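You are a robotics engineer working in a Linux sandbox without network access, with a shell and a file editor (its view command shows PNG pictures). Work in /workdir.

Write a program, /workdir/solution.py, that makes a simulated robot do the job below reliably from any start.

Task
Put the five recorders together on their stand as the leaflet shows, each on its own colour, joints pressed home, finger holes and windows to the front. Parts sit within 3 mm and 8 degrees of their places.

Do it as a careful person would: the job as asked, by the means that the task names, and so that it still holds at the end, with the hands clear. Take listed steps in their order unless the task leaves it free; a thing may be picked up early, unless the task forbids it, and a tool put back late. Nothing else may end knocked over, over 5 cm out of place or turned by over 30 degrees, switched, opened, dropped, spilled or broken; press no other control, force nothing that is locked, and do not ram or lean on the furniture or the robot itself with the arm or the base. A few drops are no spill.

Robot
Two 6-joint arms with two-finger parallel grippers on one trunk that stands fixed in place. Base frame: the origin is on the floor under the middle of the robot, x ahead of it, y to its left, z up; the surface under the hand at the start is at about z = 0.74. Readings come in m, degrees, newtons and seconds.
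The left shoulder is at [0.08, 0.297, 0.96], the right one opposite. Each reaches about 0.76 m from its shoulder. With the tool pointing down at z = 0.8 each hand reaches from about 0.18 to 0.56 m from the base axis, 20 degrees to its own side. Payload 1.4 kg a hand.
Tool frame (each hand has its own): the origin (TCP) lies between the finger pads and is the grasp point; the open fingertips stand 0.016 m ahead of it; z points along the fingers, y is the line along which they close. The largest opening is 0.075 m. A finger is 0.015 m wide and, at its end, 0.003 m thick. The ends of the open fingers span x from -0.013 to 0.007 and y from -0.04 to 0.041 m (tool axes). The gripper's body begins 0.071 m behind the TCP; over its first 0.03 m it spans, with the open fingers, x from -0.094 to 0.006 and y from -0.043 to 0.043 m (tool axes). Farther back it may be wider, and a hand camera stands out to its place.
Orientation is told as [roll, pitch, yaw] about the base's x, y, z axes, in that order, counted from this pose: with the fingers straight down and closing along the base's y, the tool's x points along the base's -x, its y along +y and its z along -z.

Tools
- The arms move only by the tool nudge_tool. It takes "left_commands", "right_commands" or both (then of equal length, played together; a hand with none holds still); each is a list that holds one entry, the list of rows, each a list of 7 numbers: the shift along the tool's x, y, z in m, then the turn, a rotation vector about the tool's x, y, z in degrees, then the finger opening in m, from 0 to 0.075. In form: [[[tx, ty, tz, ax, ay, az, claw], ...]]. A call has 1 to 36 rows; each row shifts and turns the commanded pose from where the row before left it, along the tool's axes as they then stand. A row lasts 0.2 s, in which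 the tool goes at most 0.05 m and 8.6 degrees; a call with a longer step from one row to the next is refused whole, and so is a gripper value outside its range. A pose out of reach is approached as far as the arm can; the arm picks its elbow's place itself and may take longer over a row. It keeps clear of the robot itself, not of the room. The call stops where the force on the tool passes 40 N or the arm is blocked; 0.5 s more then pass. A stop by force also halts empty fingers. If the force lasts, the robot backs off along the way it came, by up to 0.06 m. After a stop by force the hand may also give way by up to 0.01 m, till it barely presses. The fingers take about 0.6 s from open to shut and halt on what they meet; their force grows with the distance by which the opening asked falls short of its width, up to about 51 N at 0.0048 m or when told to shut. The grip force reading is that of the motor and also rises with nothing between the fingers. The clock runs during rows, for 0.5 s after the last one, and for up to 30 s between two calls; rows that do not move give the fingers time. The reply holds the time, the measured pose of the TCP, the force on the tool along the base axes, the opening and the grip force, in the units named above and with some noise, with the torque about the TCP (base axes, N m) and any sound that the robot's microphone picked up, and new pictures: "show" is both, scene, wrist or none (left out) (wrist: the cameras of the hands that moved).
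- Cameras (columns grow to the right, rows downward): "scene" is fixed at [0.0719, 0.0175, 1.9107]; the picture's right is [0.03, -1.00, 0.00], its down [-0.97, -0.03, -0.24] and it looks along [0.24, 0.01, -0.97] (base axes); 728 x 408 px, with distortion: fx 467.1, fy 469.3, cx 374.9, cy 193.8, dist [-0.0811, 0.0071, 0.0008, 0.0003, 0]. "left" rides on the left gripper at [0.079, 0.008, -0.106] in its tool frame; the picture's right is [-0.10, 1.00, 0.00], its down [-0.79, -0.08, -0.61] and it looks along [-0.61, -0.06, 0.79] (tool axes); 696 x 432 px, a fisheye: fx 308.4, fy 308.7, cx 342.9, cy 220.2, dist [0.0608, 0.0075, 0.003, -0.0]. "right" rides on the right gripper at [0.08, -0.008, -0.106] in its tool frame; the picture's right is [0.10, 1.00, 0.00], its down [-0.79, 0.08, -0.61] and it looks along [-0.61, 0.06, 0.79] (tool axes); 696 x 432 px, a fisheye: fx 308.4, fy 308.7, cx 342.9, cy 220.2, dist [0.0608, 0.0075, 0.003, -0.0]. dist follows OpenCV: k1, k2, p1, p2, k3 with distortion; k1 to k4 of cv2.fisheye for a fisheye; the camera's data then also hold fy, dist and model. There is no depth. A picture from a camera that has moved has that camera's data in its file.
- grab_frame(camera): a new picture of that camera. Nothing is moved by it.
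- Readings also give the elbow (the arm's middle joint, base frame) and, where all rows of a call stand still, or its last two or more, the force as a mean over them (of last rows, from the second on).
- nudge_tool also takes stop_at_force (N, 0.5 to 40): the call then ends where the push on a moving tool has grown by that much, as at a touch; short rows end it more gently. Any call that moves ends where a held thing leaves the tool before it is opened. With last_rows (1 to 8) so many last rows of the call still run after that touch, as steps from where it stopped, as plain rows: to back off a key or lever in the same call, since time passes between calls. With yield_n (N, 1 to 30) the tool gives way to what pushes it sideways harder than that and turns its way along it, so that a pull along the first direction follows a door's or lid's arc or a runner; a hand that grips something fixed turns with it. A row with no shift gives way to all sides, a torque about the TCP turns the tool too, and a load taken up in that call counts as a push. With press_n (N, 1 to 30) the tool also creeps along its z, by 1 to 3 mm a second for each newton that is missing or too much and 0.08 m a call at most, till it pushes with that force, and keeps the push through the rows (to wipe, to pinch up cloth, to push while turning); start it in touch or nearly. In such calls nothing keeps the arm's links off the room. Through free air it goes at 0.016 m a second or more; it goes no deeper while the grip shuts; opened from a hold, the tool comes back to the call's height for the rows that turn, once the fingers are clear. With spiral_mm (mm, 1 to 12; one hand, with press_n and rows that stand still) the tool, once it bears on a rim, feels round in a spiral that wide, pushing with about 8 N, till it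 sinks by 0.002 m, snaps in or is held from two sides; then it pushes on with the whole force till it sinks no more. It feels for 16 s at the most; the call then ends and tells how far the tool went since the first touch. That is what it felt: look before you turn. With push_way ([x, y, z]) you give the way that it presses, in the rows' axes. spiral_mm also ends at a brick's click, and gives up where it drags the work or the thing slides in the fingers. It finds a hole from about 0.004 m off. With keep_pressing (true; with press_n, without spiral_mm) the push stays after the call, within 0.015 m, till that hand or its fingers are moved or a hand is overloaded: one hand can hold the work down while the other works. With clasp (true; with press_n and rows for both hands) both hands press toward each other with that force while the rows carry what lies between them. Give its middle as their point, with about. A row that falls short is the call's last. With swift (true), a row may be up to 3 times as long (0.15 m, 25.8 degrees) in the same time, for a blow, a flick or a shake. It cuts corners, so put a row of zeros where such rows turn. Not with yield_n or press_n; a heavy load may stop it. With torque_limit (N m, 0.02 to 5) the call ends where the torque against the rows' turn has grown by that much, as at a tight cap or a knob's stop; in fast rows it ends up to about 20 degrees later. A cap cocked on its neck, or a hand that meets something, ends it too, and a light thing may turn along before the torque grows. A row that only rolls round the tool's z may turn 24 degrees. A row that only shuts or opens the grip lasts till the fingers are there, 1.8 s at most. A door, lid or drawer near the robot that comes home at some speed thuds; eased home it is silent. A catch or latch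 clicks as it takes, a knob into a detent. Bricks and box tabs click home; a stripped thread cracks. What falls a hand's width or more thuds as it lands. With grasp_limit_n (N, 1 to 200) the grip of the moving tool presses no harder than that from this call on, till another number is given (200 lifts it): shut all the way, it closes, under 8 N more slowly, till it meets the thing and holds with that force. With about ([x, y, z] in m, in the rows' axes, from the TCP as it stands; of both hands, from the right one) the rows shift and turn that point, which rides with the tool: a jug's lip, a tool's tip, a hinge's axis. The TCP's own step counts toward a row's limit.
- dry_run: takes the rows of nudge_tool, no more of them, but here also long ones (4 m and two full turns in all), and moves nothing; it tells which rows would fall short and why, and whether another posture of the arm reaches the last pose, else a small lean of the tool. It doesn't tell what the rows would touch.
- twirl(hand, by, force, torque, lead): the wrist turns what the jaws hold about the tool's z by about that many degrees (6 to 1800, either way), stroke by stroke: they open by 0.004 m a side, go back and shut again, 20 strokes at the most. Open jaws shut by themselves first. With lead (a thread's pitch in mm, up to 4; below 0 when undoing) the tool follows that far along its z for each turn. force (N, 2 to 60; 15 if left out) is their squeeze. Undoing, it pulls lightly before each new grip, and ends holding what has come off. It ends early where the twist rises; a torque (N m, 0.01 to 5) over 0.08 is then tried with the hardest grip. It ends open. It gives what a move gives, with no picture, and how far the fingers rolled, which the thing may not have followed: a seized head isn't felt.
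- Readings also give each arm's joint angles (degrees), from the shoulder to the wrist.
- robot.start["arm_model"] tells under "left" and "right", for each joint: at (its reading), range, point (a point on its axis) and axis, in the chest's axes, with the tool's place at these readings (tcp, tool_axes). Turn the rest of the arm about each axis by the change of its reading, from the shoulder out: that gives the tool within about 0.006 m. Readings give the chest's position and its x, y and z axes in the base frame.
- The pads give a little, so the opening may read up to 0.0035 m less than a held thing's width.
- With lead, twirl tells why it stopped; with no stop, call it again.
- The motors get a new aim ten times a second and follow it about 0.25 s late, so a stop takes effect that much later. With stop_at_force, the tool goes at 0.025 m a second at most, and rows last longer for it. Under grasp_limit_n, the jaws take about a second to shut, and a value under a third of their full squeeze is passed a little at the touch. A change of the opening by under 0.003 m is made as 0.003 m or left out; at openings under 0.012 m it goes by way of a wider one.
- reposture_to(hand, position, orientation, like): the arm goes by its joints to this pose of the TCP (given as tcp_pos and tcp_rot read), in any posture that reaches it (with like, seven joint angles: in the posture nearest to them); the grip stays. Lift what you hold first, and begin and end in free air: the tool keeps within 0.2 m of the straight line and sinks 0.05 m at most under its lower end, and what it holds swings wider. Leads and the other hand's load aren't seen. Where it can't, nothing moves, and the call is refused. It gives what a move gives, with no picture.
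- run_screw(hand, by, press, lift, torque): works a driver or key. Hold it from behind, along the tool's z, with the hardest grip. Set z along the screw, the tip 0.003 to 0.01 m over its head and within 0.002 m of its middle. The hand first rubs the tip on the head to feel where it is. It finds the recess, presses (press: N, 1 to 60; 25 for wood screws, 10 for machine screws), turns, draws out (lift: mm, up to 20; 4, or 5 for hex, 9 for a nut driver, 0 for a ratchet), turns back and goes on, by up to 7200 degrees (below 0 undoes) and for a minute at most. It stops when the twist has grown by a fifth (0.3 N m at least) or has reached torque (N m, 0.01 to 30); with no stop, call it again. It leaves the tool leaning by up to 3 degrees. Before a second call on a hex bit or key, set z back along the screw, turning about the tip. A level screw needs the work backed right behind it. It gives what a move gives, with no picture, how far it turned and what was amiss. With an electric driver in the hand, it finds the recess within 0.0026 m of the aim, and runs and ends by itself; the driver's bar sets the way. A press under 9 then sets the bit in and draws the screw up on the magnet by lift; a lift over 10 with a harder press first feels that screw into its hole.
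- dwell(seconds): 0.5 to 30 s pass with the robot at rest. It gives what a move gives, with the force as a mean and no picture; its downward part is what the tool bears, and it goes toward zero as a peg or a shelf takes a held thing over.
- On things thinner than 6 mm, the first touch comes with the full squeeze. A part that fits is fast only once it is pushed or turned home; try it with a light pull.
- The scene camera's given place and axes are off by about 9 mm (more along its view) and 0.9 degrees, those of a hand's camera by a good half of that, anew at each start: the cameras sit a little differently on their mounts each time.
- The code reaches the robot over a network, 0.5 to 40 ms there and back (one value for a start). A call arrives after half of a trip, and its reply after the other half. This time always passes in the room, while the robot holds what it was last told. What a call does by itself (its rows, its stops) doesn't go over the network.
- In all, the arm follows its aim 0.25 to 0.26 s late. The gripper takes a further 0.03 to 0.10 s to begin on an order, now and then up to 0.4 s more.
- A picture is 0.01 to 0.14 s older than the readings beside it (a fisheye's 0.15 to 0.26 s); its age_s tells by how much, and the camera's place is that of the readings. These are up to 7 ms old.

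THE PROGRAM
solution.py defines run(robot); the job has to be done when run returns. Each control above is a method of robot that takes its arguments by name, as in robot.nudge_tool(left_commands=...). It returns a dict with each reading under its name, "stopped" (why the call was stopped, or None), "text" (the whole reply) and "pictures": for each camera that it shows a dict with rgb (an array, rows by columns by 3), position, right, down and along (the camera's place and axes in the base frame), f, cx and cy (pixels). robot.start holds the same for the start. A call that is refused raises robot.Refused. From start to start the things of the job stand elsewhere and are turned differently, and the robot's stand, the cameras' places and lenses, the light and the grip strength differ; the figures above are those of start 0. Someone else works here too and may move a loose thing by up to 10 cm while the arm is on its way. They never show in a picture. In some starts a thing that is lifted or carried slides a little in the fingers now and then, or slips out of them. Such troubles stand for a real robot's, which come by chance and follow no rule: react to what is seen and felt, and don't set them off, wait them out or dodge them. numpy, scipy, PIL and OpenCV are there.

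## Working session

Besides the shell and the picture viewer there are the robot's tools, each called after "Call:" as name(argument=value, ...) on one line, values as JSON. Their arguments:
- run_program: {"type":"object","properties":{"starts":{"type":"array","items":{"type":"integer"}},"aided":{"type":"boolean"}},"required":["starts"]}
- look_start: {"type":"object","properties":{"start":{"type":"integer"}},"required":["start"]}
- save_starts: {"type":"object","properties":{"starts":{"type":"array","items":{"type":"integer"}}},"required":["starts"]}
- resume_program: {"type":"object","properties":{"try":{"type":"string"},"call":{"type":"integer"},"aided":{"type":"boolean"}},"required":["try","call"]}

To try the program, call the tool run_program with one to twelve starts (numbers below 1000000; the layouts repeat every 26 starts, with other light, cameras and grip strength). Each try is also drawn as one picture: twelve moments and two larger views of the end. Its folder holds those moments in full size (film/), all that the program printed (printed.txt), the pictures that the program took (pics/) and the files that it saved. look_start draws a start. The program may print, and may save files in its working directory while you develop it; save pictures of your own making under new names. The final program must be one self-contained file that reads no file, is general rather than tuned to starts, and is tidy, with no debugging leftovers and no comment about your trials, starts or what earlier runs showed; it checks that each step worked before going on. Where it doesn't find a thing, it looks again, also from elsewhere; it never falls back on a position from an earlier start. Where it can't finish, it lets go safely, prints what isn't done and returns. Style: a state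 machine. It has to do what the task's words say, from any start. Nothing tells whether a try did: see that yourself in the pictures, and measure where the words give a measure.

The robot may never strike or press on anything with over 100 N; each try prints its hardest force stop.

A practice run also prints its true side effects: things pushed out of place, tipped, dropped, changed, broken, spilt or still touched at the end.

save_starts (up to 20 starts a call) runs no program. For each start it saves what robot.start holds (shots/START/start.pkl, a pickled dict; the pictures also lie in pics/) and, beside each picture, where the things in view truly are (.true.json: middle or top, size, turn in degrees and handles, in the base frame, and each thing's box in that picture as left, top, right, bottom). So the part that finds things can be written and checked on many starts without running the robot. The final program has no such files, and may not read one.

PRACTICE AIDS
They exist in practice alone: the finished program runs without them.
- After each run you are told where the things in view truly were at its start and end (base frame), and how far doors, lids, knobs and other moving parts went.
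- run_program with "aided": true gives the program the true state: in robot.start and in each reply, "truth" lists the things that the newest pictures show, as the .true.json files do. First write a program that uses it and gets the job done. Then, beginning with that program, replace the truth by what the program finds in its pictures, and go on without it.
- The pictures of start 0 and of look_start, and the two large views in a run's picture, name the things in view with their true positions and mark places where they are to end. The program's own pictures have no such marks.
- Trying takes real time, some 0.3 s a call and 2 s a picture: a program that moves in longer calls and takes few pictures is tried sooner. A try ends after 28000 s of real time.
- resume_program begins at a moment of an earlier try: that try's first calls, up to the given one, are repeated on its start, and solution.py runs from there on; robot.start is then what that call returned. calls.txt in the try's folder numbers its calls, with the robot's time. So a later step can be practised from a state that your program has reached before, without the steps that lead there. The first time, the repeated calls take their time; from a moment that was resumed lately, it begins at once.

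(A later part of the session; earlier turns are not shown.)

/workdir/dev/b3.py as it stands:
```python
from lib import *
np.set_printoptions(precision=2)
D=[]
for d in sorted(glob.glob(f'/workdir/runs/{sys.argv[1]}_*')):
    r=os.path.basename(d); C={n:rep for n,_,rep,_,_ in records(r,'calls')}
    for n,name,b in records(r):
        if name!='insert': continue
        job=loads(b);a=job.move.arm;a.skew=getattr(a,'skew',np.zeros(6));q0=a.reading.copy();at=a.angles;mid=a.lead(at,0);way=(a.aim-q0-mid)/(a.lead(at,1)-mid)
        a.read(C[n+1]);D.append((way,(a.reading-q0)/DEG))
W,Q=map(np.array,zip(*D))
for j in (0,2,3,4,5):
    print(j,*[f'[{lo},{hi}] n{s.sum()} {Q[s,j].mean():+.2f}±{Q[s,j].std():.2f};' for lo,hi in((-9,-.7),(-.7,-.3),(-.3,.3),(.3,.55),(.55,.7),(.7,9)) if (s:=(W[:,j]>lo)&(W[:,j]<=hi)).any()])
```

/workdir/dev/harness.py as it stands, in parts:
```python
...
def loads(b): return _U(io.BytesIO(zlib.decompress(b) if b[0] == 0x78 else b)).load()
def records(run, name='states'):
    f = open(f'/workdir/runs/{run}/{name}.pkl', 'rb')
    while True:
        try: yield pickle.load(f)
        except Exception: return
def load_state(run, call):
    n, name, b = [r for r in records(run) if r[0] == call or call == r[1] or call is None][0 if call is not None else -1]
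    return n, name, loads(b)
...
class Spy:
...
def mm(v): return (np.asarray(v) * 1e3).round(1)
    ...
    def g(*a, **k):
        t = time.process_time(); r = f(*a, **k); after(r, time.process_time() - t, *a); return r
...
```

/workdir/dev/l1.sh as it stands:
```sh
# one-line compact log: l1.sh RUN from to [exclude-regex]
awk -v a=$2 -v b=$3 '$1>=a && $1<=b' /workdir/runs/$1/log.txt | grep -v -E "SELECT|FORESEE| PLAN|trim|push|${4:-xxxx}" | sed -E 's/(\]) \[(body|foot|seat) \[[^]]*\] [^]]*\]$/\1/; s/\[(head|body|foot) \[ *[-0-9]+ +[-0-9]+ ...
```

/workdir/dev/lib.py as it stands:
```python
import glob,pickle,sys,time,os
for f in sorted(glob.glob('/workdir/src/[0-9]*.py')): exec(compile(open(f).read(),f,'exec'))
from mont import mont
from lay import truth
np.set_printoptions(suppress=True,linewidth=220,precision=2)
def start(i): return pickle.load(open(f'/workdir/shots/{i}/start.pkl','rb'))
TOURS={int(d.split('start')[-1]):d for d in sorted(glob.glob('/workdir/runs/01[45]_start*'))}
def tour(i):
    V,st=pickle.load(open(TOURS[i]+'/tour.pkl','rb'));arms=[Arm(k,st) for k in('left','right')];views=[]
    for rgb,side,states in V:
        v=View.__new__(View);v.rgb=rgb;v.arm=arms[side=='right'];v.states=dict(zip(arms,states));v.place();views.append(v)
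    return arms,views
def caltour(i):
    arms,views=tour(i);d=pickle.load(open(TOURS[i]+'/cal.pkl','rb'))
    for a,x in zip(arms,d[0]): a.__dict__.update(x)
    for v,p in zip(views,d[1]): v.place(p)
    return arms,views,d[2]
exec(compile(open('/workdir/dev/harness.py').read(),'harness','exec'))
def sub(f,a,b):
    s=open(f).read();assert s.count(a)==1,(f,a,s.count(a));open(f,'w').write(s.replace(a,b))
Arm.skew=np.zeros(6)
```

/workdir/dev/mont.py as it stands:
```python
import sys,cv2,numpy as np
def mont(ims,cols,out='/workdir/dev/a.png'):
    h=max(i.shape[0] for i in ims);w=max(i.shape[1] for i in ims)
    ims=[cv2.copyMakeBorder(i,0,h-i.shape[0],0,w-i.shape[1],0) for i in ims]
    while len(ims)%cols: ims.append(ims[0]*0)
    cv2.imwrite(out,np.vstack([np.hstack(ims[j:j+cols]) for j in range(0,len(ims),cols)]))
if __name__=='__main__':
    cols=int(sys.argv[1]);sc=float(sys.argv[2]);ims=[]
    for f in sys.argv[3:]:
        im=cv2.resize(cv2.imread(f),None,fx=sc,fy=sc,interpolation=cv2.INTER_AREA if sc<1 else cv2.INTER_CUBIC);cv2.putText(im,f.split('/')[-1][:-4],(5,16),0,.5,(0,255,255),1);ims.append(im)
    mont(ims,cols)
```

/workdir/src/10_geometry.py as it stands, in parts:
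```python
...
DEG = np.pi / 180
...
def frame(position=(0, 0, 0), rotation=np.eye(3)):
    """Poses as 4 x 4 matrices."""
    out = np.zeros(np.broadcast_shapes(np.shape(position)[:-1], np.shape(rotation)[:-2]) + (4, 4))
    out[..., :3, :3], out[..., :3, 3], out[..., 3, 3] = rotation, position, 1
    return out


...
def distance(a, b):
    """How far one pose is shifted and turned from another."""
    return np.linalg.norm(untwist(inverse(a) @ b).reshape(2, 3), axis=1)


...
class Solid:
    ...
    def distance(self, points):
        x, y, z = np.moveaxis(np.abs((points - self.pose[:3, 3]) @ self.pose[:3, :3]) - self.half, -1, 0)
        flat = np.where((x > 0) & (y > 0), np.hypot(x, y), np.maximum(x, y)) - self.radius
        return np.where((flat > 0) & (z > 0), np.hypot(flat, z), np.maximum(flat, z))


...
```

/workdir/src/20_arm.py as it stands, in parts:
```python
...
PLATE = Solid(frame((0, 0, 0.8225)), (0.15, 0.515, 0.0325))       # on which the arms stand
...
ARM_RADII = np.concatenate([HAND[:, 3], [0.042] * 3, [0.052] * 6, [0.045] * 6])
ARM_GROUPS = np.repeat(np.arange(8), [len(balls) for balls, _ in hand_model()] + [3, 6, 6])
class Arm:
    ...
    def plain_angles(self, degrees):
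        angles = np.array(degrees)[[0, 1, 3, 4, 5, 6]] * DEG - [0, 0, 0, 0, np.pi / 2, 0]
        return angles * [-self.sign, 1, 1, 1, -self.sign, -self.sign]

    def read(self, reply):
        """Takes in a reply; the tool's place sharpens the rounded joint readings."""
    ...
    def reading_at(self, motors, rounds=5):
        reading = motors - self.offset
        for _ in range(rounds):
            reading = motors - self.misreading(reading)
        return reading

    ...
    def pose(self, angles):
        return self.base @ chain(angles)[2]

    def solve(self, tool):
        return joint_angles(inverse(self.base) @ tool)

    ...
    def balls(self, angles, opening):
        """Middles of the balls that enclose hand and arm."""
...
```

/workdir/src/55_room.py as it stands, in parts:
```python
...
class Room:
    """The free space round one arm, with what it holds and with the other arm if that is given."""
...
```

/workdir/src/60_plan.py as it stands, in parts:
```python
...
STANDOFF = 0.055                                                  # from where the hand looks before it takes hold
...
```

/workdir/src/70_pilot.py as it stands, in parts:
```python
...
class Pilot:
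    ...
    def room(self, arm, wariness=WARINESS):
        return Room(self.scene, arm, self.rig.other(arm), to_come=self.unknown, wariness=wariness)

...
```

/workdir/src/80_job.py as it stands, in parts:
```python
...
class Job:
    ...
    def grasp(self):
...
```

Call:
run_program(starts=[76,68,58,59,80,98,65,81,75,77])

```text
start 76: the program ran to its end; ended at 1602 s after 693 calls; force stops 0; side effects: none; picture: runs/039_start76/film.png
truly, at the start (base frame, m): red recorder foot middle [0.316, 0.19, 0.765], turned 114.0 degrees; cream recorder foot middle [0.423, -0.57, 0.773], turned -13.0 degrees; brown recorder foot middle [0.428, -0.412, 0.773], turned -154.0 degrees; blue recorder foot middle [0.587, 0.284, 0.773], turned -29.0 degrees; green recorder foot middle [0.409, -0.062, 0.765], turned -173.0 degrees; red recorder body middle [0.5, -0.324, 0.817], turned -76.0 degrees; red recorder head middle [0.385, 0.117, 0.753], turned 161.0 degrees; cream recorder body middle [0.569, -0.29, 0.835], turned -113.0 degrees; cream recorder head middle [0.468, 0.262, 0.755], turned -102.0 degrees; brown recorder body middle [0.573, -0.42, 0.835], turned -68.0 degrees; brown recorder head middle [0.584, 0.207, 0.755], turned -93.0 degrees; blue recorder body middle [0.571, -0.355, 0.835], turned -98.0 degrees; blue recorder head middle [0.428, 0.471, 0.755], turned 32.0 degrees; green recorder body middle [0.502, -0.39, 0.817], turned -60.0 degrees; green recorder head middle [0.322, -0.025, 0.753], turned -112.0 degrees; drying board middle [0.536, -0.356, 0.762], turned -88.0 degrees
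truly, at the end (base frame, m): red recorder foot middle [0.5, 0.098, 0.789], turned -87.0 degrees; cream recorder foot middle [0.501, 0.024, 0.797], turned -85.0 degrees; brown recorder foot middle [0.5, -0.05, 0.797], turned -92.0 degrees; blue recorder foot middle [0.5, -0.124, 0.797], turned -91.0 degrees; green recorder foot middle [0.501, -0.198, 0.789], turned -90.0 degrees; red recorder body middle [0.5, 0.098, 0.866], turned -90.0 degrees; red recorder head middle [0.5, 0.098, 0.961], turned -90.0 degrees; cream recorder body middle [0.501, 0.024, 0.896], turned -86.0 degrees; cream recorder head middle [0.5, 0.024, 1.019], turned -91.0 degrees; brown recorder body middle [0.5, -0.05, 0.896], turned -91.0 degrees; brown recorder head middle [0.5, -0.05, 1.019], turned -91.0 degrees; blue recorder body middle [0.5, -0.124, 0.896], turned -91.0 degrees; blue recorder head middle [0.5, -0.124, 1.019], turned -89.0 degrees; green recorder body middle [0.501, -0.198, 0.866], turned -89.0 degrees; green recorder head middle [0.501, -0.198, 0.96], turned -90.0 degrees
calls 692 real 2206 wait 1978 cpu 89 MB 334

start 68: the program ran to its end; ended at 1602 s after 675 calls; force stops 0; side effects: none; picture: runs/039_start68/film.png
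truly, at the start (base frame, m): red recorder foot middle [0.35, -0.037, 0.765], turned -172.0 degrees; cream recorder foot middle [0.363, -0.652, 0.773], turned -174.0 degrees; brown recorder foot middle [0.581, -0.244, 0.773], turned -14.0 degrees; blue recorder foot middle [0.402, 0.358, 0.773], turned -79.0 degrees; green recorder foot middle [0.499, -0.607, 0.765], turned 40.0 degrees; red recorder body middle [0.377, -0.4, 0.817], turned -87.0 degrees; red recorder head middle [0.473, 0.171, 0.753], turned -143.0 degrees; cream recorder body middle [0.451, -0.379, 0.835], turned -124.0 degrees; cream recorder head middle [0.354, 0.096, 0.755], turned 105.0 degrees; brown recorder body middle [0.43, -0.507, 0.835], turned -79.0 degrees; brown recorder head middle [0.237, -0.071, 0.755], turned -47.0 degrees; blue recorder body middle [0.441, -0.443, 0.835], turned -109.0 degrees; blue recorder head middle [0.581, 0.009, 0.755], turned 56.0 degrees; green recorder body middle [0.366, -0.465, 0.817], turned -71.0 degrees; green recorder head middle [0.284, 0.253, 0.753], turned -66.0 degrees; drying board middle [0.406, -0.438, 0.762], turned -99.0 degrees
truly, at the end (base frame, m): red recorder foot middle [0.45, 0.048, 0.789], turned -91.0 degrees; cream recorder foot middle [0.45, -0.026, 0.797], turned -93.0 degrees; brown recorder foot middle [0.45, -0.1, 0.797], turned -92.0 degrees; blue recorder foot middle [0.449, -0.174, 0.797], turned -88.0 degrees; green recorder foot middle [0.45, -0.248, 0.789], turned -91.0 degrees; red recorder body middle [0.45, 0.048, 0.866], turned -89.0 degrees; red recorder head middle [0.45, 0.048, 0.961], turned -91.0 degrees; cream recorder body middle [0.45, -0.026, 0.896], turned -91.0 degrees; cream recorder head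 middle [0.45, -0.026, 1.019], turned -91.0 degrees; brown recorder body middle [0.449, -0.1, 0.896], turned -92.0 degrees; brown recorder head middle [0.45, -0.1, 1.019], turned -91.0 degrees; blue recorder body middle [0.449, -0.174, 0.896], turned -88.0 degrees; blue recorder head middle [0.45, -0.174, 1.019], turned -90.0 degrees; green recorder body middle [0.45, -0.248, 0.866], turned -90.0 degrees; green recorder head middle [0.45, -0.248, 0.96], turned -93.0 degrees; drying board middle [0.406, -0.438, 0.762], turned -99.0 degrees
calls 675 real 2068 wait 1851 cpu 82 MB 283

start 58: the program ran to its end; ended at 1567 s after 705 calls; force stops 0; side effects: none; picture: runs/039_start58/film.png
truly, at the start (base frame, m): red recorder foot middle [0.41, 0.088, 0.765], turned -86.0 degrees; cream recorder foot middle [0.322, 0.054, 0.773], turned 46.0 degrees; brown recorder foot middle [0.356, -0.229, 0.773], turned 27.0 degrees; blue recorder foot middle [0.609, 0.354, 0.773], turned -98.0 degrees; green recorder foot middle [0.372, -0.548, 0.765], turned -140.0 degrees; red recorder body middle [0.489, -0.384, 0.817], turned -59.0 degrees; red recorder head middle [0.382, 0.337, 0.753], turned 77.0 degrees; cream recorder body middle [0.545, -0.332, 0.835], turned -96.0 degrees; cream recorder head middle [0.402, -0.076, 0.755], turned -110.0 degrees; brown recorder body middle [0.587, -0.455, 0.835], turned -51.0 degrees; brown recorder head middle [0.586, 0.204, 0.755], turned 168.0 degrees; blue recorder body middle [0.566, -0.393, 0.835], turned -81.0 degrees; blue recorder head middle [0.507, 0.482, 0.755], turned -137.0 degrees; green recorder body middle [0.511, -0.447, 0.817], turned -43.0 degrees; green recorder head middle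 [0.752, 0.359, 0.753], turned 150.0 degrees; drying board middle [0.533, -0.404, 0.762], turned -71.0 degrees
truly, at the end (base frame, m): red recorder foot middle [0.5, 0.098, 0.789], turned -90.0 degrees; cream recorder foot middle [0.5, 0.024, 0.797], turned -87.0 degrees; brown recorder foot middle [0.499, -0.05, 0.797], turned -89.0 degrees; blue recorder foot middle [0.501, -0.124, 0.797], turned -91.0 degrees; green recorder foot middle [0.499, -0.198, 0.789], turned -86.0 degrees; red recorder body middle [0.5, 0.098, 0.866], turned -90.0 degrees; red recorder head middle [0.5, 0.098, 0.96], turned -90.0 degrees; cream recorder body middle [0.5, 0.024, 0.896], turned -87.0 degrees; cream recorder head middle [0.5, 0.024, 1.019], turned -89.0 degrees; brown recorder body middle [0.499, -0.05, 0.896], turned -91.0 degrees; brown recorder head middle [0.499, -0.05, 1.019], turned -91.0 degrees; blue recorder body middle [0.501, -0.124, 0.896], turned -90.0 degrees; blue recorder head middle [0.501, -0.124, 1.019], turned -88.0 degrees; green recorder body middle [0.499, -0.198, 0.866], turned -87.0 degrees; green recorder head middle [0.5, -0.198, 0.961], turned -88.0 degrees; drying board middle [0.533, -0.404, 0.762], turned -71.0 degrees
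calls 705 real 2159 wait 1925 cpu 104 MB 294

start 59: the program ran to its end; ended at 1608 s after 690 calls; force stops 0; side effects: none; picture: runs/039_start59/film.png
truly, at the start (base frame, m): red recorder foot middle [0.564, 0.185, 0.765], turned -167.0 degrees; cream recorder foot middle [0.319, -0.384, 0.773], turned -87.0 degrees; brown recorder foot middle [0.413, -0.197, 0.773], turned -101.0 degrees; blue recorder foot middle [0.587, 0.268, 0.773], turned -102.0 degrees; green recorder foot middle [0.345, -0.093, 0.765], turned 153.0 degrees; red recorder body middle [0.576, -0.329, 0.817], turned -77.0 degrees; red recorder head middle [0.395, 0.144, 0.753], turned 138.0 degrees; cream recorder body middle [0.646, -0.297, 0.835], turned -114.0 degrees; cream recorder head middle [0.403, -0.002, 0.755], turned 95.0 degrees; brown recorder body middle [0.647, -0.427, 0.835], turned -69.0 degrees; brown recorder head middle [0.331, 0.441, 0.755], turned -55.0 degrees; blue recorder body middle [0.646, -0.362, 0.835], turned -99.0 degrees; blue recorder head middle [0.489, 0.419, 0.755], turned -79.0 degrees; green recorder body middle [0.577, -0.395, 0.817], turned -61.0 degrees; green recorder head middle [0.362, 0.246, 0.753], turned -27.0 degrees; recorder stand middle [0.5, -0.05, 0.773], turned -90.0 degrees
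truly, at the end (base frame, m): red recorder foot middle [0.5, 0.098, 0.789], turned -88.0 degrees; cream recorder foot middle [0.5, 0.024, 0.797], turned -89.0 degrees; brown recorder foot middle [0.5, -0.051, 0.797], turned -89.0 degrees; blue recorder foot middle [0.5, -0.124, 0.797], turned -90.0 degrees; green recorder foot middle [0.5, -0.198, 0.789], turned -90.0 degrees; red recorder body middle [0.5, 0.098, 0.866], turned -89.0 degrees; red recorder head middle [0.5, 0.098, 0.961], turned -92.0 degrees; cream recorder body middle [0.5, 0.024, 0.896], turned -89.0 degrees; cream recorder head middle [0.5, 0.024, 1.019], turned -89.0 degrees; brown recorder body middle [0.5, -0.051, 0.896], turned -90.0 degrees; brown recorder head middle [0.5, -0.051, 1.019], turned -88.0 degrees; blue recorder body middle [0.5, -0.124, 0.896], turned -90.0 degrees; blue recorder head middle [0.5, -0.124, 1.019], turned -88.0 degrees; green recorder body middle [0.5, -0.198, 0.866], turned -89.0 degrees; green recorder head middle [0.499, -0.198, 0.96], turned -89.0 degrees
calls 690 real 2234 wait 2023 cpu 82 MB 280

start 80: the program ran to its end; ended at 1587 s after 688 calls; force stops 0; side effects: none; picture: runs/039_start80/film.png
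truly, at the start (base frame, m): red recorder foot middle [0.378, 0.267, 0.765], turned 65.0 degrees; cream recorder foot middle [0.406, -0.1, 0.773], turned 129.0 degrees; brown recorder foot middle [0.341, -0.223, 0.773], turned -65.0 degrees; blue recorder foot middle [0.421, 0.514, 0.773], turned 52.0 degrees; green recorder foot middle [0.358, -0.328, 0.765], turned 58.0 degrees; red recorder body middle [0.558, -0.319, 0.817], turned -86.0 degrees; red recorder head middle [0.41, 0.374, 0.753], turned 153.0 degrees; cream recorder body middle [0.632, -0.297, 0.835], turned -123.0 degrees; cream recorder head middle [0.509, 0.269, 0.755], turned 145.0 degrees; brown recorder body middle [0.614, -0.425, 0.835], turned -78.0 degrees; brown recorder head middle [0.343, 0.045, 0.755], turned 149.0 degrees; blue recorder body middle [0.623, -0.361, 0.835], turned -108.0 degrees; blue recorder head middle [0.33, 0.251, 0.755], turned 83.0 degrees; green recorder body middle [0.549, -0.384, 0.817], turned -70.0 degrees; green recorder head middle [0.375, 0.148, 0.753], turned -156.0 degrees; recorder stand middle [0.5, 0.0, 0.773], turned -90.0 degrees
truly, at the end (base frame, m): red recorder foot middle [0.5, 0.148, 0.789], turned -88.0 degrees; cream recorder foot middle [0.5, 0.074, 0.797], turned -90.0 degrees; brown recorder foot middle [0.5, 0.0, 0.797], turned -87.0 degrees; blue recorder foot middle [0.5, -0.074, 0.797], turned -89.0 degrees; green recorder foot middle [0.499, -0.148, 0.789], turned -90.0 degrees; red recorder body middle [0.5, 0.148, 0.866], turned -89.0 degrees; red recorder head middle [0.5, 0.148, 0.96], turned -88.0 degrees; cream recorder body middle [0.5, 0.074, 0.896], turned -91.0 degrees; cream recorder head middle [0.5, 0.074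, 1.019], turned -89.0 degrees; brown recorder body middle [0.5, 0.0, 0.896], turned -87.0 degrees; brown recorder head middle [0.5, 0.0, 1.019], turned -89.0 degrees; blue recorder body middle [0.5, -0.074, 0.896], turned -89.0 degrees; blue recorder head middle [0.5, -0.074, 1.019], turned -90.0 degrees; green recorder body middle [0.499, -0.148, 0.866], turned -89.0 degrees; green recorder head middle [0.5, -0.148, 0.961], turned -88.0 degrees
calls 688 real 2040 wait 1824 cpu 83 MB 270

start 98: the program ran to its end; ended at 1632 s after 692 calls; force stops 0; side effects: none; picture: runs/039_start98/film.png
truly, at the start (base frame, m): red recorder foot middle [0.776, 0.335, 0.765], turned -160.0 degrees; cream recorder foot middle [0.373, 0.01, 0.773], turned 13.0 degrees; brown recorder foot middle [0.666, -0.379, 0.773], turned 2.0 degrees; blue recorder foot middle [0.566, 0.324, 0.773], turned 36.0 degrees; green recorder foot middle [0.447, -0.08, 0.765], turned -53.0 degrees; red recorder body middle [0.442, -0.26, 0.817], turned -71.0 degrees; red recorder head middle [0.36, 0.244, 0.753], turned 64.0 degrees; cream recorder body middle [0.508, -0.219, 0.835], turned -108.0 degrees; cream recorder head middle [0.424, 0.229, 0.755], turned 60.0 degrees; brown recorder body middle [0.524, -0.348, 0.835], turned -63.0 degrees; brown recorder head middle [0.444, 0.134, 0.755], turned -124.0 degrees; blue recorder body middle [0.516, -0.283, 0.835], turned -93.0 degrees; blue recorder head middle [0.704, 0.235, 0.755], turned -1.0 degrees; green recorder body middle [0.451, -0.325, 0.817], turned -55.0 degrees; green recorder head middle [0.491, 0.497, 0.753], turned -63.0 degrees; drying board middle [0.481, -0.288, 0.762], turned -83.0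 degrees
truly, at the end (base frame, m): red recorder foot middle [0.55, 0.198, 0.789], turned -90.0 degrees; cream recorder foot middle [0.549, 0.124, 0.797], turned -88.0 degrees; brown recorder foot middle [0.55, 0.05, 0.797], turned -91.0 degrees; blue recorder foot middle [0.55, -0.024, 0.797], turned -94.0 degrees; green recorder foot middle [0.549, -0.098, 0.789], turned -90.0 degrees; red recorder body middle [0.55, 0.198, 0.866], turned -90.0 degrees; red recorder head middle [0.55, 0.198, 0.961], turned -91.0 degrees; cream recorder body middle [0.549, 0.124, 0.896], turned -90.0 degrees; cream recorder head middle [0.55, 0.124, 1.019], turned -91.0 degrees; brown recorder body middle [0.55, 0.05, 0.896], turned -92.0 degrees; brown recorder head middle [0.55, 0.05, 1.019], turned -90.0 degrees; blue recorder body middle [0.55, -0.024, 0.896], turned -94.0 degrees; blue recorder head middle [0.55, -0.025, 1.019], turned -92.0 degrees; green recorder body middle [0.549, -0.098, 0.866], turned -90.0 degrees; green recorder head middle [0.549, -0.098, 0.96], turned -90.0 degrees
calls 692 real 2127 wait 1898 cpu 96 MB 296

start 65: the program ran to its end; ended at 1748 s after 767 calls; force stops 0; side effects: none; picture: runs/039_start65/film.png
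truly, at the start (base frame, m): red recorder foot middle [0.247, 0.442, 0.765], turned -104.0 degrees; cream recorder foot middle [0.267, 0.032, 0.773], turned 114.0 degrees; brown recorder foot middle [0.284, -0.102, 0.773], turned -99.0 degrees; blue recorder foot middle [0.625, 0.541, 0.773], turned 27.0 degrees; green recorder foot middle [0.434, -0.382, 0.765], turned 96.0 degrees; red recorder body middle [0.453, -0.213, 0.817], turned -68.0 degrees; red recorder head middle [0.319, 0.162, 0.753], turned -89.0 degrees; cream recorder body middle [0.517, -0.17, 0.835], turned -105.0 degrees; cream recorder head middle [0.436, 0.419, 0.755], turned -163.0 degrees; brown recorder body middle [0.539, -0.298, 0.835], turned -60.0 degrees; brown recorder head middle [0.272, 0.333, 0.755], turned -49.0 degrees; blue recorder body middle [0.528, -0.234, 0.835], turned -90.0 degrees; blue recorder head middle [0.409, 0.336, 0.755], turned -152.0 degrees; green recorder body middle [0.465, -0.278, 0.817], turned -52.0 degrees; green recorder head middle [0.489, 0.345, 0.753], turned 30.0 degrees; drying board middle [0.493, -0.24, 0.762], turned -80.0 degrees
truly, at the end (base frame, m): red recorder foot middle [0.45, 0.247, 0.789], turned -88.0 degrees; cream recorder foot middle [0.449, 0.174, 0.797], turned -86.0 degrees; brown recorder foot middle [0.45, 0.1, 0.797], turned -88.0 degrees; blue recorder foot middle [0.449, 0.026, 0.797], turned -89.0 degrees; green recorder foot middle [0.45, -0.048, 0.789], turned -89.0 degrees; red recorder body middle [0.45, 0.247, 0.866], turned -89.0 degrees; red recorder head middle [0.45, 0.247, 0.961], turned -90.0 degrees; cream recorder body middle [0.449, 0.174, 0.896], turned -87.0 degrees; cream recorder head middle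 [0.449, 0.174, 1.019], turned -88.0 degrees; brown recorder body middle [0.45, 0.1, 0.896], turned -88.0 degrees; brown recorder head middle [0.45, 0.1, 1.019], turned -87.0 degrees; blue recorder body middle [0.449, 0.026, 0.896], turned -90.0 degrees; blue recorder head middle [0.449, 0.025, 1.019], turned -89.0 degrees; green recorder body middle [0.45, -0.048, 0.866], turned -89.0 degrees; green recorder head middle [0.45, -0.048, 0.96], turned -91.0 degrees
calls 767 real 2266 wait 2047 cpu 88 MB 272

start 81: the program ran to its end; ended at 1573 s after 674 calls; force stops 0; side effects: none; picture: runs/039_start81/film.png
truly, at the start (base frame, m): red recorder foot middle [0.429, 0.344, 0.765], turned 152.0 degrees; cream recorder foot middle [0.56, -0.092, 0.773], turned -28.0 degrees; brown recorder foot middle [0.336, -0.391, 0.773], turned 23.0 degrees; blue recorder foot middle [0.26, 0.343, 0.773], turned -3.0 degrees; green recorder foot middle [0.321, -0.109, 0.765], turned 147.0 degrees; red recorder body middle [0.419, -0.286, 0.817], turned -68.0 degrees; red recorder head middle [0.326, 0.017, 0.753], turned 146.0 degrees; cream recorder body middle [0.483, -0.243, 0.835], turned -105.0 degrees; cream recorder head middle [0.545, 0.021, 0.755], turned 82.0 degrees; brown recorder body middle [0.505, -0.371, 0.835], turned -60.0 degrees; brown recorder head middle [0.542, 0.235, 0.755], turned 86.0 degrees; blue recorder body middle [0.494, -0.307, 0.835], turned -90.0 degrees; blue recorder head middle [0.373, 0.456, 0.755], turned -58.0 degrees; green recorder body middle [0.431, -0.351, 0.817], turned -52.0 degrees; green recorder head middle [0.29, 0.187, 0.753], turned -128.0 degrees; drying board middle [0.459, -0.313,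 0.762], turned -80.0 degrees
truly, at the end (base frame, m): red recorder foot middle [0.45, 0.147, 0.789], turned -88.0 degrees; cream recorder foot middle [0.45, 0.074, 0.797], turned -90.0 degrees; brown recorder foot middle [0.45, 0.0, 0.797], turned -90.0 degrees; blue recorder foot middle [0.45, -0.074, 0.797], turned -89.0 degrees; green recorder foot middle [0.45, -0.148, 0.789], turned -91.0 degrees; red recorder body middle [0.45, 0.147, 0.866], turned -89.0 degrees; red recorder head middle [0.45, 0.147, 0.96], turned -91.0 degrees; cream recorder body middle [0.45, 0.074, 0.896], turned -90.0 degrees; cream recorder head middle [0.45, 0.074, 1.019], turned -89.0 degrees; brown recorder body middle [0.45, 0.0, 0.896], turned -90.0 degrees; brown recorder head middle [0.45, 0.0, 1.019], turned -88.0 degrees; blue recorder body middle [0.45, -0.074, 0.896], turned -89.0 degrees; blue recorder head middle [0.45, -0.074, 1.019], turned -89.0 degrees; green recorder body middle [0.45, -0.148, 0.866], turned -90.0 degrees; green recorder head middle [0.45, -0.148, 0.961], turned -87.0 degrees
calls 674 real 2108 wait 1890 cpu 81 MB 270

start 75: the program ran to its end; ended at 1628 s after 699 calls; force stops 0; side effects: none; picture: runs/039_start75/film.png
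truly, at the start (base frame, m): red recorder foot middle [0.317, 0.136, 0.765], turned 66.0 degrees; cream recorder foot middle [0.532, -0.013, 0.773], turned -160.0 degrees; brown recorder foot middle [0.275, -0.072, 0.773], turned 26.0 degrees; blue recorder foot middle [0.242, 0.227, 0.773], turned -28.0 degrees; green recorder foot middle [0.271, -0.302, 0.765], turned -24.0 degrees; red recorder body middle [0.384, -0.231, 0.817], turned -78.0 degrees; red recorder head middle [0.385, 0.457, 0.753], turned -1.0 degrees; cream recorder body middle [0.455, -0.2, 0.835], turned -115.0 degrees; cream recorder head middle [0.611, 0.307, 0.755], turned -92.0 degrees; brown recorder body middle [0.454, -0.33, 0.835], turned -70.0 degrees; brown recorder head middle [0.224, 0.513, 0.755], turned 179.0 degrees; blue recorder body middle [0.454, -0.265, 0.835], turned -100.0 degrees; blue recorder head middle [0.527, 0.163, 0.755], turned -55.0 degrees; green recorder body middle [0.384, -0.297, 0.817], turned -62.0 degrees; green recorder head middle [0.496, 0.564, 0.753], turned 86.0 degrees; drying board middle [0.419, -0.264, 0.762], turned -90.0 degrees
truly, at the end (base frame, m): red recorder foot middle [0.399, 0.248, 0.789], turned -90.0 degrees; cream recorder foot middle [0.4, 0.174, 0.797], turned -91.0 degrees; brown recorder foot middle [0.4, 0.099, 0.797], turned -88.0 degrees; blue recorder foot middle [0.4, 0.026, 0.797], turned -92.0 degrees; green recorder foot middle [0.4, -0.048, 0.789], turned -91.0 degrees; red recorder body middle [0.399, 0.248, 0.866], turned -90.0 degrees; red recorder head middle [0.4, 0.248, 0.961], turned -91.0 degrees; cream recorder body middle [0.4, 0.174, 0.896], turned -88.0 degrees; cream recorder head middle [0.4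, 0.174, 1.019], turned -91.0 degrees; brown recorder body middle [0.4, 0.099, 0.896], turned -87.0 degrees; brown recorder head middle [0.4, 0.099, 1.019], turned -89.0 degrees; blue recorder body middle [0.4, 0.026, 0.896], turned -91.0 degrees; blue recorder head middle [0.4, 0.026, 1.019], turned -91.0 degrees; green recorder body middle [0.4, -0.048, 0.866], turned -89.0 degrees; green recorder head middle [0.4, -0.048, 0.961], turned -90.0 degrees; black piano key middle [0.293, -0.878, 0.755], turned -90.0 degrees
calls 699 real 2076 wait 1857 cpu 84 MB 390

start 77: the program ran to its end; ended at 1521 s after 672 calls; force stops 0; side effects: none; picture: runs/039_start77/film.png
truly, at the start (base frame, m): red recorder foot middle [0.343, 0.014, 0.765], turned -166.0 degrees; cream recorder foot middle [0.572, -0.226, 0.773], turned -35.0 degrees; brown recorder foot middle [0.59, -0.443, 0.773], turned 122.0 degrees; blue recorder foot middle [0.472, 0.36, 0.773], turned 178.0 degrees; green recorder foot middle [0.292, -0.029, 0.765], turned -96.0 degrees; red recorder body middle [0.407, -0.331, 0.817], turned -74.0 degrees; red recorder head middle [0.26, 0.332, 0.753], turned -158.0 degrees; cream recorder body middle [0.475, -0.294, 0.835], turned -111.0 degrees; cream recorder head middle [0.3, 0.433, 0.755], turned 166.0 degrees; brown recorder body middle [0.484, -0.424, 0.835], turned -66.0 degrees; brown recorder head middle [0.311, 0.1, 0.755], turned 146.0 degrees; blue recorder body middle [0.479, -0.359, 0.835], turned -96.0 degrees; blue recorder head middle [0.541, 0.255, 0.755], turned 162.0 degrees; green recorder body middle [0.412, -0.397, 0.817], turned -58.0 degrees; green recorder head middle [0.358, 0.245, 0.753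], turned 142.0 degrees; drying board middle [0.444, -0.361, 0.762], turned -86.0 degrees
truly, at the end (base frame, m): red recorder foot middle [0.45, 0.148, 0.789], turned -89.0 degrees; cream recorder foot middle [0.451, 0.074, 0.797], turned -90.0 degrees; brown recorder foot middle [0.45, -0.001, 0.797], turned -90.0 degrees; blue recorder foot middle [0.45, -0.075, 0.797], turned -89.0 degrees; green recorder foot middle [0.45, -0.148, 0.789], turned -91.0 degrees; red recorder body middle [0.45, 0.148, 0.866], turned -89.0 degrees; red recorder head middle [0.45, 0.148, 0.96], turned -89.0 degrees; cream recorder body middle [0.451, 0.074, 0.896], turned -89.0 degrees; cream recorder head middle [0.451, 0.074, 1.019], turned -91.0 degrees; brown recorder body middle [0.45, -0.001, 0.896], turned -90.0 degrees; brown recorder head middle [0.45, -0.001, 1.019], turned -90.0 degrees; blue recorder body middle [0.45, -0.075, 0.896], turned -89.0 degrees; blue recorder head middle [0.45, -0.075, 1.019], turned -91.0 degrees; green recorder head middle [0.45, -0.148, 0.96], turned -90.0 degrees; drying board middle [0.444, -0.361, 0.762], turned -86.0 degrees
calls 672 real 1976 wait 1787 cpu 79 MB 294
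```

```bash
cd /workdir; rm -rf dev/src_good3; cp -r src dev/src_good3; rm -rf runs/039*/pics runs/039*/film; python dev/sm.py 039 | cut -c1-200; cd dev; python ins.py 039 | cut -c1-100; python b3.py 039 | sed -n 2,3p; grep -h "reply" ../runs/039*/log.txt | grep -v snap | cut -c1-200 | head; tail -7 ../runs/039_start77/log.txt
```

```text
== 039_start58 ['705', 'REPORT'] grh44 ref63 crf88 brf130 blf168 grf191 reb222 crb265 brb295 blb332 grb365 reh395 crh438 brh506 blh559 grh627

== 039_start59 ['690', 'REPORT'] ref44 crf66 brf86 blf118 grf142 reb189 crb219 brb265 blb302 grb330 reh366 crh369 reh379 crh451 brh499 blh547 grh615 reh680
   369 LOCATE crh
   419 grasp (red head): the hand doesn't get there
== 039_start65 ['767', 'REPORT'] ref44 crf87 brf109 blf153 grf207 reb253 crb290 brb318 blb348 grb393 reh427 crh485 brh548 blh627 grh683

== 039_start68 ['675', 'REPORT'] blh44 ref63 crf89 brf111 blf130 grf153 reb188 reh235 crb245 brb279 blb316 grb355 reh392 crh448 brh509 blh573 grh599
   235 LOCATE reh
   603 approach (green head): stopped in row 18 (left hand): the arm was blocked (arm near the robot's body)
== 039_start75 ['699', 'REPORT'] crh44 brh63 blh78 ref97 crf123 brf145 blf169 grf189 reb208 crb245 brb279 blb326 grb358 reh392 crh505 brh543 blh594 grh636
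   603 twist (blue head): left hand out of reach, approached as far as the arm can: row 7 (row 7: the arm wo
== 039_start76 ['692', 'REPORT'] brh44 ref62 crf102 brf151 blf177 grf204 reb227 crb258 brb290 blb321 grb359 reh388 crh458 brh535 blh567 grh617
   486 REFUSED reposture_to it found no way there; nothing moved
   487 release (cream head): left hand out of reach, approached as far as the arm can: row 6 (row 6: the arm
   651 insert (green head): it has missed the tenon
== 039_start77 ['672', 'REPORT'] ref44 crf67 brf90 blf126 grf147 reb185 crb222 brb253 blb284 grb323 reh353 crh407 brh451 blh521 grh592

== 039_start80 ['688', 'REPORT'] ref44 crf71 brf95 blf160 grf189 reb222 crb250 brb277 blb310 grb344 reh376 crh443 brh503 blh561 grh609

== 039_start81 ['674', 'REPORT'] crh44 ref64 crf84 brf105 blf141 grf165 reb215 crb251 brb280 blb313 grb358 reh392 crh461 brh488 blh540 grh605
   168 LOCATE grf
== 039_start98 ['692', 'REPORT'] blh44 ref64 crf124 brf150 blf191 grf224 reb247 crb280 brb310 blb343 grb378 reh408 crh459 brh513 blh579 grh605 blh687

f 50 after ok: mean [-1.2  0.  -3.5] sd [0.6 0.5 1. ] z pct [-5.3 -3.2 -2.2 -1.2] tilt sd [0.5 0.5]
b 50 after ok: mean [-1.4  0.2 -3.9] sd [0.7 0.4 2. ] z pct [-6.5 -4.2 -0.5  0.2] tilt sd [0.4 0.3]
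h 51 after ok: mean [-0.5  0.  -3. ] sd [0.8 0.5 1. ] z pct [-4.3 -3.2 -1.2 -0.1] tilt sd [0.7 0.5]
   039/76 649 grh [-0.7 -0.7] 13.6 [ 0.6 -0.8 -0.5] [ 0.   2.   0.  -0.4 -0.   0.2] [ 2.7 -0.7] [ 0.
2 [-9,-0.7] n2 +0.14±0.00; [-0.7,-0.3] n9 +0.08±0.05; [-0.3,0.3] n130 +0.11±0.13; [0.55,0.7] n1 -0.10±0.00; [0.7,9] n9 +0.55±0.42;
3 [-9,-0.7] n14 -0.35±0.25; [-0.7,-0.3] n6 -0.12±0.10; [-0.3,0.3] n1 -0.12±0.00; [0.3,0.55] n3 -0.05±0.06; [0.55,0.7] n11 -0.08±0.13; [0.7,9] n116 -0.05±0.14;
601   reply [('stopped', "stopped in row 18 (left hand): the arm was blocked (arm near the robot's body); the commanded pose is now the measured one"), ('stopped in row 18 (left hand)', "the arm was b
601   reply [('left hand out of reach, approached as far as the arm can', "row 7 (row 7: the arm would meet the robot's body; short by 0.008 m and 1.0 degrees)")]
486   reply [('left hand out of reach, approached as far as the arm can', "row 6 (row 6: the arm would meet the robot's body; short by 0.003 m and 0.0 degrees)")]
671   sight head 0.59 d[-0.1 -0.8 -0.2] r0.1
671   face head seen +2 ->0.3 
671   face body seen -2 ->-2.4 
671   face foot kept -0 ->-1.0 
671 SELECT green head  
671 FINISH green head  
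672 REPORT green head  
```

```bash
cd /workdir; sh dev/l1.sh 039_start68 594 612; grep "^601" runs/039_start68/log.txt | cut -c1-600; sh dev/l1.sh 039_start75 596 608; sh dev/l1.sh 039_start76 478 492; sh dev/l1.sh 039_start59 410 425; cd dev; python - <<'E'
from lib import *
np.set_printoptions(precision=1)
for r,a,b in (('039_start68',598,605),('039_start75',599,602),('039_start76',484,488),('039_start59',415,420)):
    job=load_state(r,'select')[2];arm=job.rig.arms[0]
    for n,name,rep,T,k in records(r,'calls'):
        if a<=n<=b: print(r[-2:],n,name[:5],[x[0] for x in k],arm.plain_angles(rep['left_joint angles'])/DEG,rep['left_tcp_pos'],rep['left_force'])
E
```

```text
595 reply [('heard', 'snap')];596 RELEASE ;598 CHECK ;599 sight head 0.56 d[-0.5 -0.9 0.5] r0.1; face head seen -0 ->0.8; face body seen -1 ->0.6; face foot kept -0 ->0.5; plan L55/0.75t c3.3 1.3s; APPROACH;601 reply [('stopped', "stopped in row 18 (left hand): the arm was blocked (arm near the robot's body); the commanded pose is now the measured one"), ('stopped in row 18 (left hand)', "the arm was blocked (arm near the robot's body); the commanded pose is now the measured one")];603 PRINT approach (green head): stopped in row 18 (left hand): the arm was blocked (arm near the robot's body); the commanded pose is now the measured one; RECOVER; plan L55/0.58t c4.0 1.2s; APPROACH;605 sight head 0.65 d[0 0.5 0.2] r0.1; face head kept -0 ->24.4; GRASP;610 width 25.8; LIFT;612 gauge head 0.37 d[-3.1 -2.3 0.6] r1.8; gauge head 0.46 d[-3.4 -2.4 0.8] r3.1; TRANSPORT;
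601   reply [('stopped', "stopped in row 18 (left hand): the arm was blocked (arm near the robot's body); the commanded pose is now the measured one"), ('stopped in row 18 (left hand)', "the arm was blocked (arm near the robot's body); the commanded pose is now the measured one")]
596 sight head 0.57 d[0.6 1 -1.9] r0.4; face head kept -0 ->-167.5; GRASP;600 width 27.6; TWIST;601 reply [('left hand out of reach, approached as far as the arm can', "row 7 (row 7: the arm would meet the robot's body; short by 0.008 m and 1.0 degrees)")];603 PRINT twist (blue head): left hand out of reach, approached as far as the arm can: row 7 (row 7: the arm would meet the robot's body; short by 0.008 m and 1.0 degrees); RECOVER; plan L30/0.55t c2.2 1.0s; TRANSPORT;604 SET_DOWN ;605 gauge head 0.51 d[-0.2 0 0] r0.5;607 RELEASE ;
478 width 28.7; LIFT;480 gauge head 0.52 d[0.3 -0.5 0.4] r1.2; TRANSPORT;481 SET_DOWN ;482 gauge head 0.39 d[-0.3 0.4 0.1] r0.6;484 RELEASE ;486 reply [('left hand out of reach, approached as far as the arm can', "row 6 (row 6: the arm would meet the robot's body; short by 0.003 m and 0.0 degrees)")]; REFUSED reposture_to it found no way there; nothing moved;487 PRINT release (cream head): left hand out of reach, approached as far as the arm can: row 6 (row 6: the arm would meet the robot's body; short by 0.003 m and 0.0 degrees); RECOVER; plan L55/0.72t c2.2 1.4s; APPROACH;490 sight head 0.49 d[0.6 1.5 -0.7] r0.4; face head seen +9 ->-61.2; plan L45/0.38! c1.0 0.5s; APPROACH;492 sight head 0.50 d[1 -0.9 -0.1] r0.3; face head seen +1 ->-60.1; GRASP;
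413 sight head 0.59 d[0.1 0.2 0.1] r0.5; face head seen -11 ->-31.6; plan L30/0.38! c0.9 0.6s; APPROACH;415 sight head 0.51 d[0.2 0.2 0.1] r0.6; face head kept -0 ->-31.6; GRASP;419 PRINT grasp (red head): the hand doesn't get there; RECOVER; RELEASE;421 CHECK ;422 sight head 0.50 d[-0.1 -0.4 -0] r0.2; face head kept -0 ->-31.6; INSPECT;425 sight head 0.59 d[0.8 0.3 -0.3] r0.2; face head seen -1 ->-33.1; plan L30/0.38! c0.9 0.6s; APPROACH;
68 598 nudge ['r'] [63.1 -8.3 95.7 56.  17.8 30.2] [0.2384, 0.5861, 1.0774] [2.4, -0.7, -4.2]
68 599 nudge ['r'] [63.1 -8.3 95.7 56.  17.8 30.2] [0.2384, 0.5861, 1.0774] [2.2, -0.6, -3.4]
68 600 nudge ['r'] [63.1 -8.3 95.7 56.  17.8 30.2] [0.2383, 0.5861, 1.0775] [1.4, -0.9, -3.5]
68 601 nudge ['l'] [ 45.9  10.6 154.1  21.9  31.7 -57.8] [0.2466, 0.3217, 0.8071] [0.2, -0.6, -4.0]
68 602 repos [] [ 45.9  10.7 154.1  21.9  31.6 -57.4] [0.2463, 0.3216, 0.8068] [-0.5, 0.2, -0.2]
68 603 repos [] [ 45.9  10.7 154.1  21.9  31.6 -57.4] [0.2463, 0.3216, 0.8068] [-0.4, 0.3, -0.2]
68 604 nudge ['l'] [ 39.5   9.6 158.3  15.4  33.4 -70. ] [0.2541, 0.2968, 0.8045] [-2.3, 2.0, 4.5]
68 605 nudge ['l'] [ 39.5   9.6 158.4  15.4  33.4 -70.1] [0.2542, 0.2968, 0.8045] [-1.0, 1.2, 3.4]
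75 599 nudge ['l'] [  6.1  -7.5 155.6  13.5 -24.8 -53.6] [0.2716, 0.3604, 0.8098] [-0.7, 2.1, 2.1]
75 600 nudge ['l'] [  6.2  -7.5 155.6  13.6 -24.8 -53.7] [0.2715, 0.3605, 0.8098] [0.3, 1.2, 2.3]
75 601 nudge ['l'] [  9.8 -12.8 160.2   6.2 -16.  -30.9] [0.27, 0.3607, 0.8117] [3.7, -1.9, 0.2]
75 602 repos [] [  9.7 -12.8 160.2   6.1 -16.  -30.8] [0.2705, 0.3608, 0.8122] [1.9, -0.3, -0.6]
76 484 nudge ['l'] [-41.7  10.3 149.   -8.  -49.6 -59.7] [0.3458, 0.1822, 0.8162] [-2.0, 2.6, 5.8]
76 485 nudge ['l'] [-41.7  10.5 149.   -8.  -49.6 -59.7] [0.3457, 0.1823, 0.8158] [-0.9, 2.6, 3.2]
76 486 nudge ['l'] [-51.7   3.6 144.4  15.6 -52.5 -75.2] [0.3077, 0.1575, 0.8439] [2.1, 0.8, -4.1]
76 487 repos [] [-51.7   3.6 144.4  15.8 -52.5 -75.4] [0.3075, 0.1579, 0.8438] [1.8, 0.2, -4.1]
76 488 nudge ['l'] [  8.8 -12.9 152.1   6.5  51.1  54.9] [0.3353, 0.2343, 0.8863] [-0.6, 2.4, 3.5]
59 415 nudge ['l'] [-55.8  42.2  83.1  24.3  18.1  28.2] [0.3256, -0.1474, 0.8374] [1.4, 0.1, 4.1]
59 416 nudge ['l'] [-57.   46.5  80.5  21.3  16.9  27. ] [0.327, -0.1654, 0.8183] [-4.6, 8.0, 1.9]
59 417 nudge ['l'] [-58.3  50.5  78.5  18.6  17.   25.9] [0.3211, -0.1808, 0.7975] [-5.3, 7.9, 2.6]
59 418 nudge ['l'] [-58.4  50.4  79.4  18.6  17.1  25.9] [0.3175, -0.1772, 0.7937] [5.2, -7.0, -1.6]
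59 419 nudge ['l'] [-58.4  50.3  77.6  19.   17.2  25.8] [0.3221, -0.1853, 0.8043] [0.2, 1.3, -3.1]
59 420 nudge ['l'] [-58.4  50.3  77.6  19.   17.2  25.8] [0.3221, -0.1854, 0.8043] [0.3, 1.2, -2.7]
```

```bash
cd /workdir/dev; grep -n "^ *60[01]\b" ../runs/039_start68/calls.txt | cut -c1-300; cat > b5.py <<'E'
from lib import *
np.set_printoptions(precision=1)
def gaps(job,arm,ang,w,tag):
    B=arm.balls(ang,w);g=PLATE.distance(B)-ARM_RADII;room=Room(job.scene,arm);G=room.gaps(room.balls(ang[None],w))[0][:len(g)]
    print(' ',tag,(ang/DEG),'plate',[int(g[ARM_GROUPS==k].min()*1e3) for k in range(7)],'all',[int(G[ARM_GROUPS==k].min()*1e3) for k in range(8)],mm(B[g.argmin()]))
if __name__=='__main__':
  for r,c0,c in (('039_start68',599,601),('039_start75',600,601),('039_start76',484,486)):
    job=[loads(b) for n,s,b in records(r) if n==c0][-1];arm=job.rig.arms[0];C={n:rep for n,_,rep,_,_ in records(r,'calls')};print(r,job.move.opening)
    if c0==599:
        q=arm.solve(job.part.pose@job.move.grasp@frame(-STANDOFF*Z));gaps(job,arm,q,job.move.opening,'goal true');gaps(job,arm,arm.reading_at(q),.075,'goal read')
    for k in (c,604) if c0==599 else (c,):
        arm.read(C[k]);arm.aim=arm.reading;gaps(job,arm,arm.angles,arm.width,f'{k} true');gaps(job,arm,arm.reading,.075,f'{k} read')
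E
python b5.py
```

```text
600:600 1406.2 s nudge_tool
601:601 1410.2 s nudge_tool
039_start68 0.04366706783430481
  goal true [ 39.4  14.2 153.5  20.7  33.2 -72. ] plate [22, 85, 9, 32, 80, 72, 122] all [22, 27, 9, 32, 35, 35, 35, 35] [180.6 391.5 830.9]
  goal read [ 45.1  11.5 156.   19.2  32.1 -63.7] plate [-2, 89, -2, 18, 64, 55, 120] all [-2, 35, -2, 18, 35, 35, 35, 35] [160.1 388.5 803.5]
  601 true [ 40.4  13.5 151.8  23.4  32.6 -65.9] plate [26, 92, 14, 36, 81, 76, 127] all [26, 33, 14, 35, 35, 35, 35, 35] [185.1 402.1 834.8]
  601 read [ 45.9  10.6 154.1  21.9  31.7 -57.8] plate [2, 96, 2, 24, 67, 61, 126] all [2, 35, 2, 24, 35, 35, 35, 35] [165.5 401.3 807.8]
  604 true [ 34.2  13.  155.7  16.7  33.9 -78. ] plate [27, 91, 15, 37, 84, 76, 122] all [27, 25, 15, 35, 35, 35, 35, 35] [186.2 374.9 830.1]
  604 read [ 39.5   9.6 158.3  15.4  33.4 -70. ] plate [4, 97, 4, 25, 70, 67, 122] all [4, 35, 4, 25, 35, 35, 35, 35] [175.7 388.1 831.1]
039_start75 0.048600000000000004
  601 true [  9.  -11.6 159.9   6.4 -16.4 -30.7] plate [65, 102, 56, 95, 1, 134, 162] all [35, 35, 35, 35, 1, 35, 35, 35] [174.2 269.9 867. ]
  601 read [  9.8 -12.8 160.2   6.2 -16.  -30.9] plate [50, 120, 57, 96, 4, 135, 163] all [35, 35, 35, 35, 4, 35, 35, 35] [175.9 270.7 868.4]
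039_start76 0.048600000000000004
  486 true [-48.8   6.  143.5  14.6 -53.7 -70.2] plate [95, 131, 80, 98, 19, 126, 164] all [35, 35, 35, 35, 19, 35, 35, 35] [194.7 102.1 836.4]
  486 read [-51.7   3.6 144.4  15.6 -52.5 -75.2] plate [78, 128, 71, 94, 9, 126, 167] all [35, 35, 35, 35, 9, 35, 35, 35] [184.2  88.  842.9]
```

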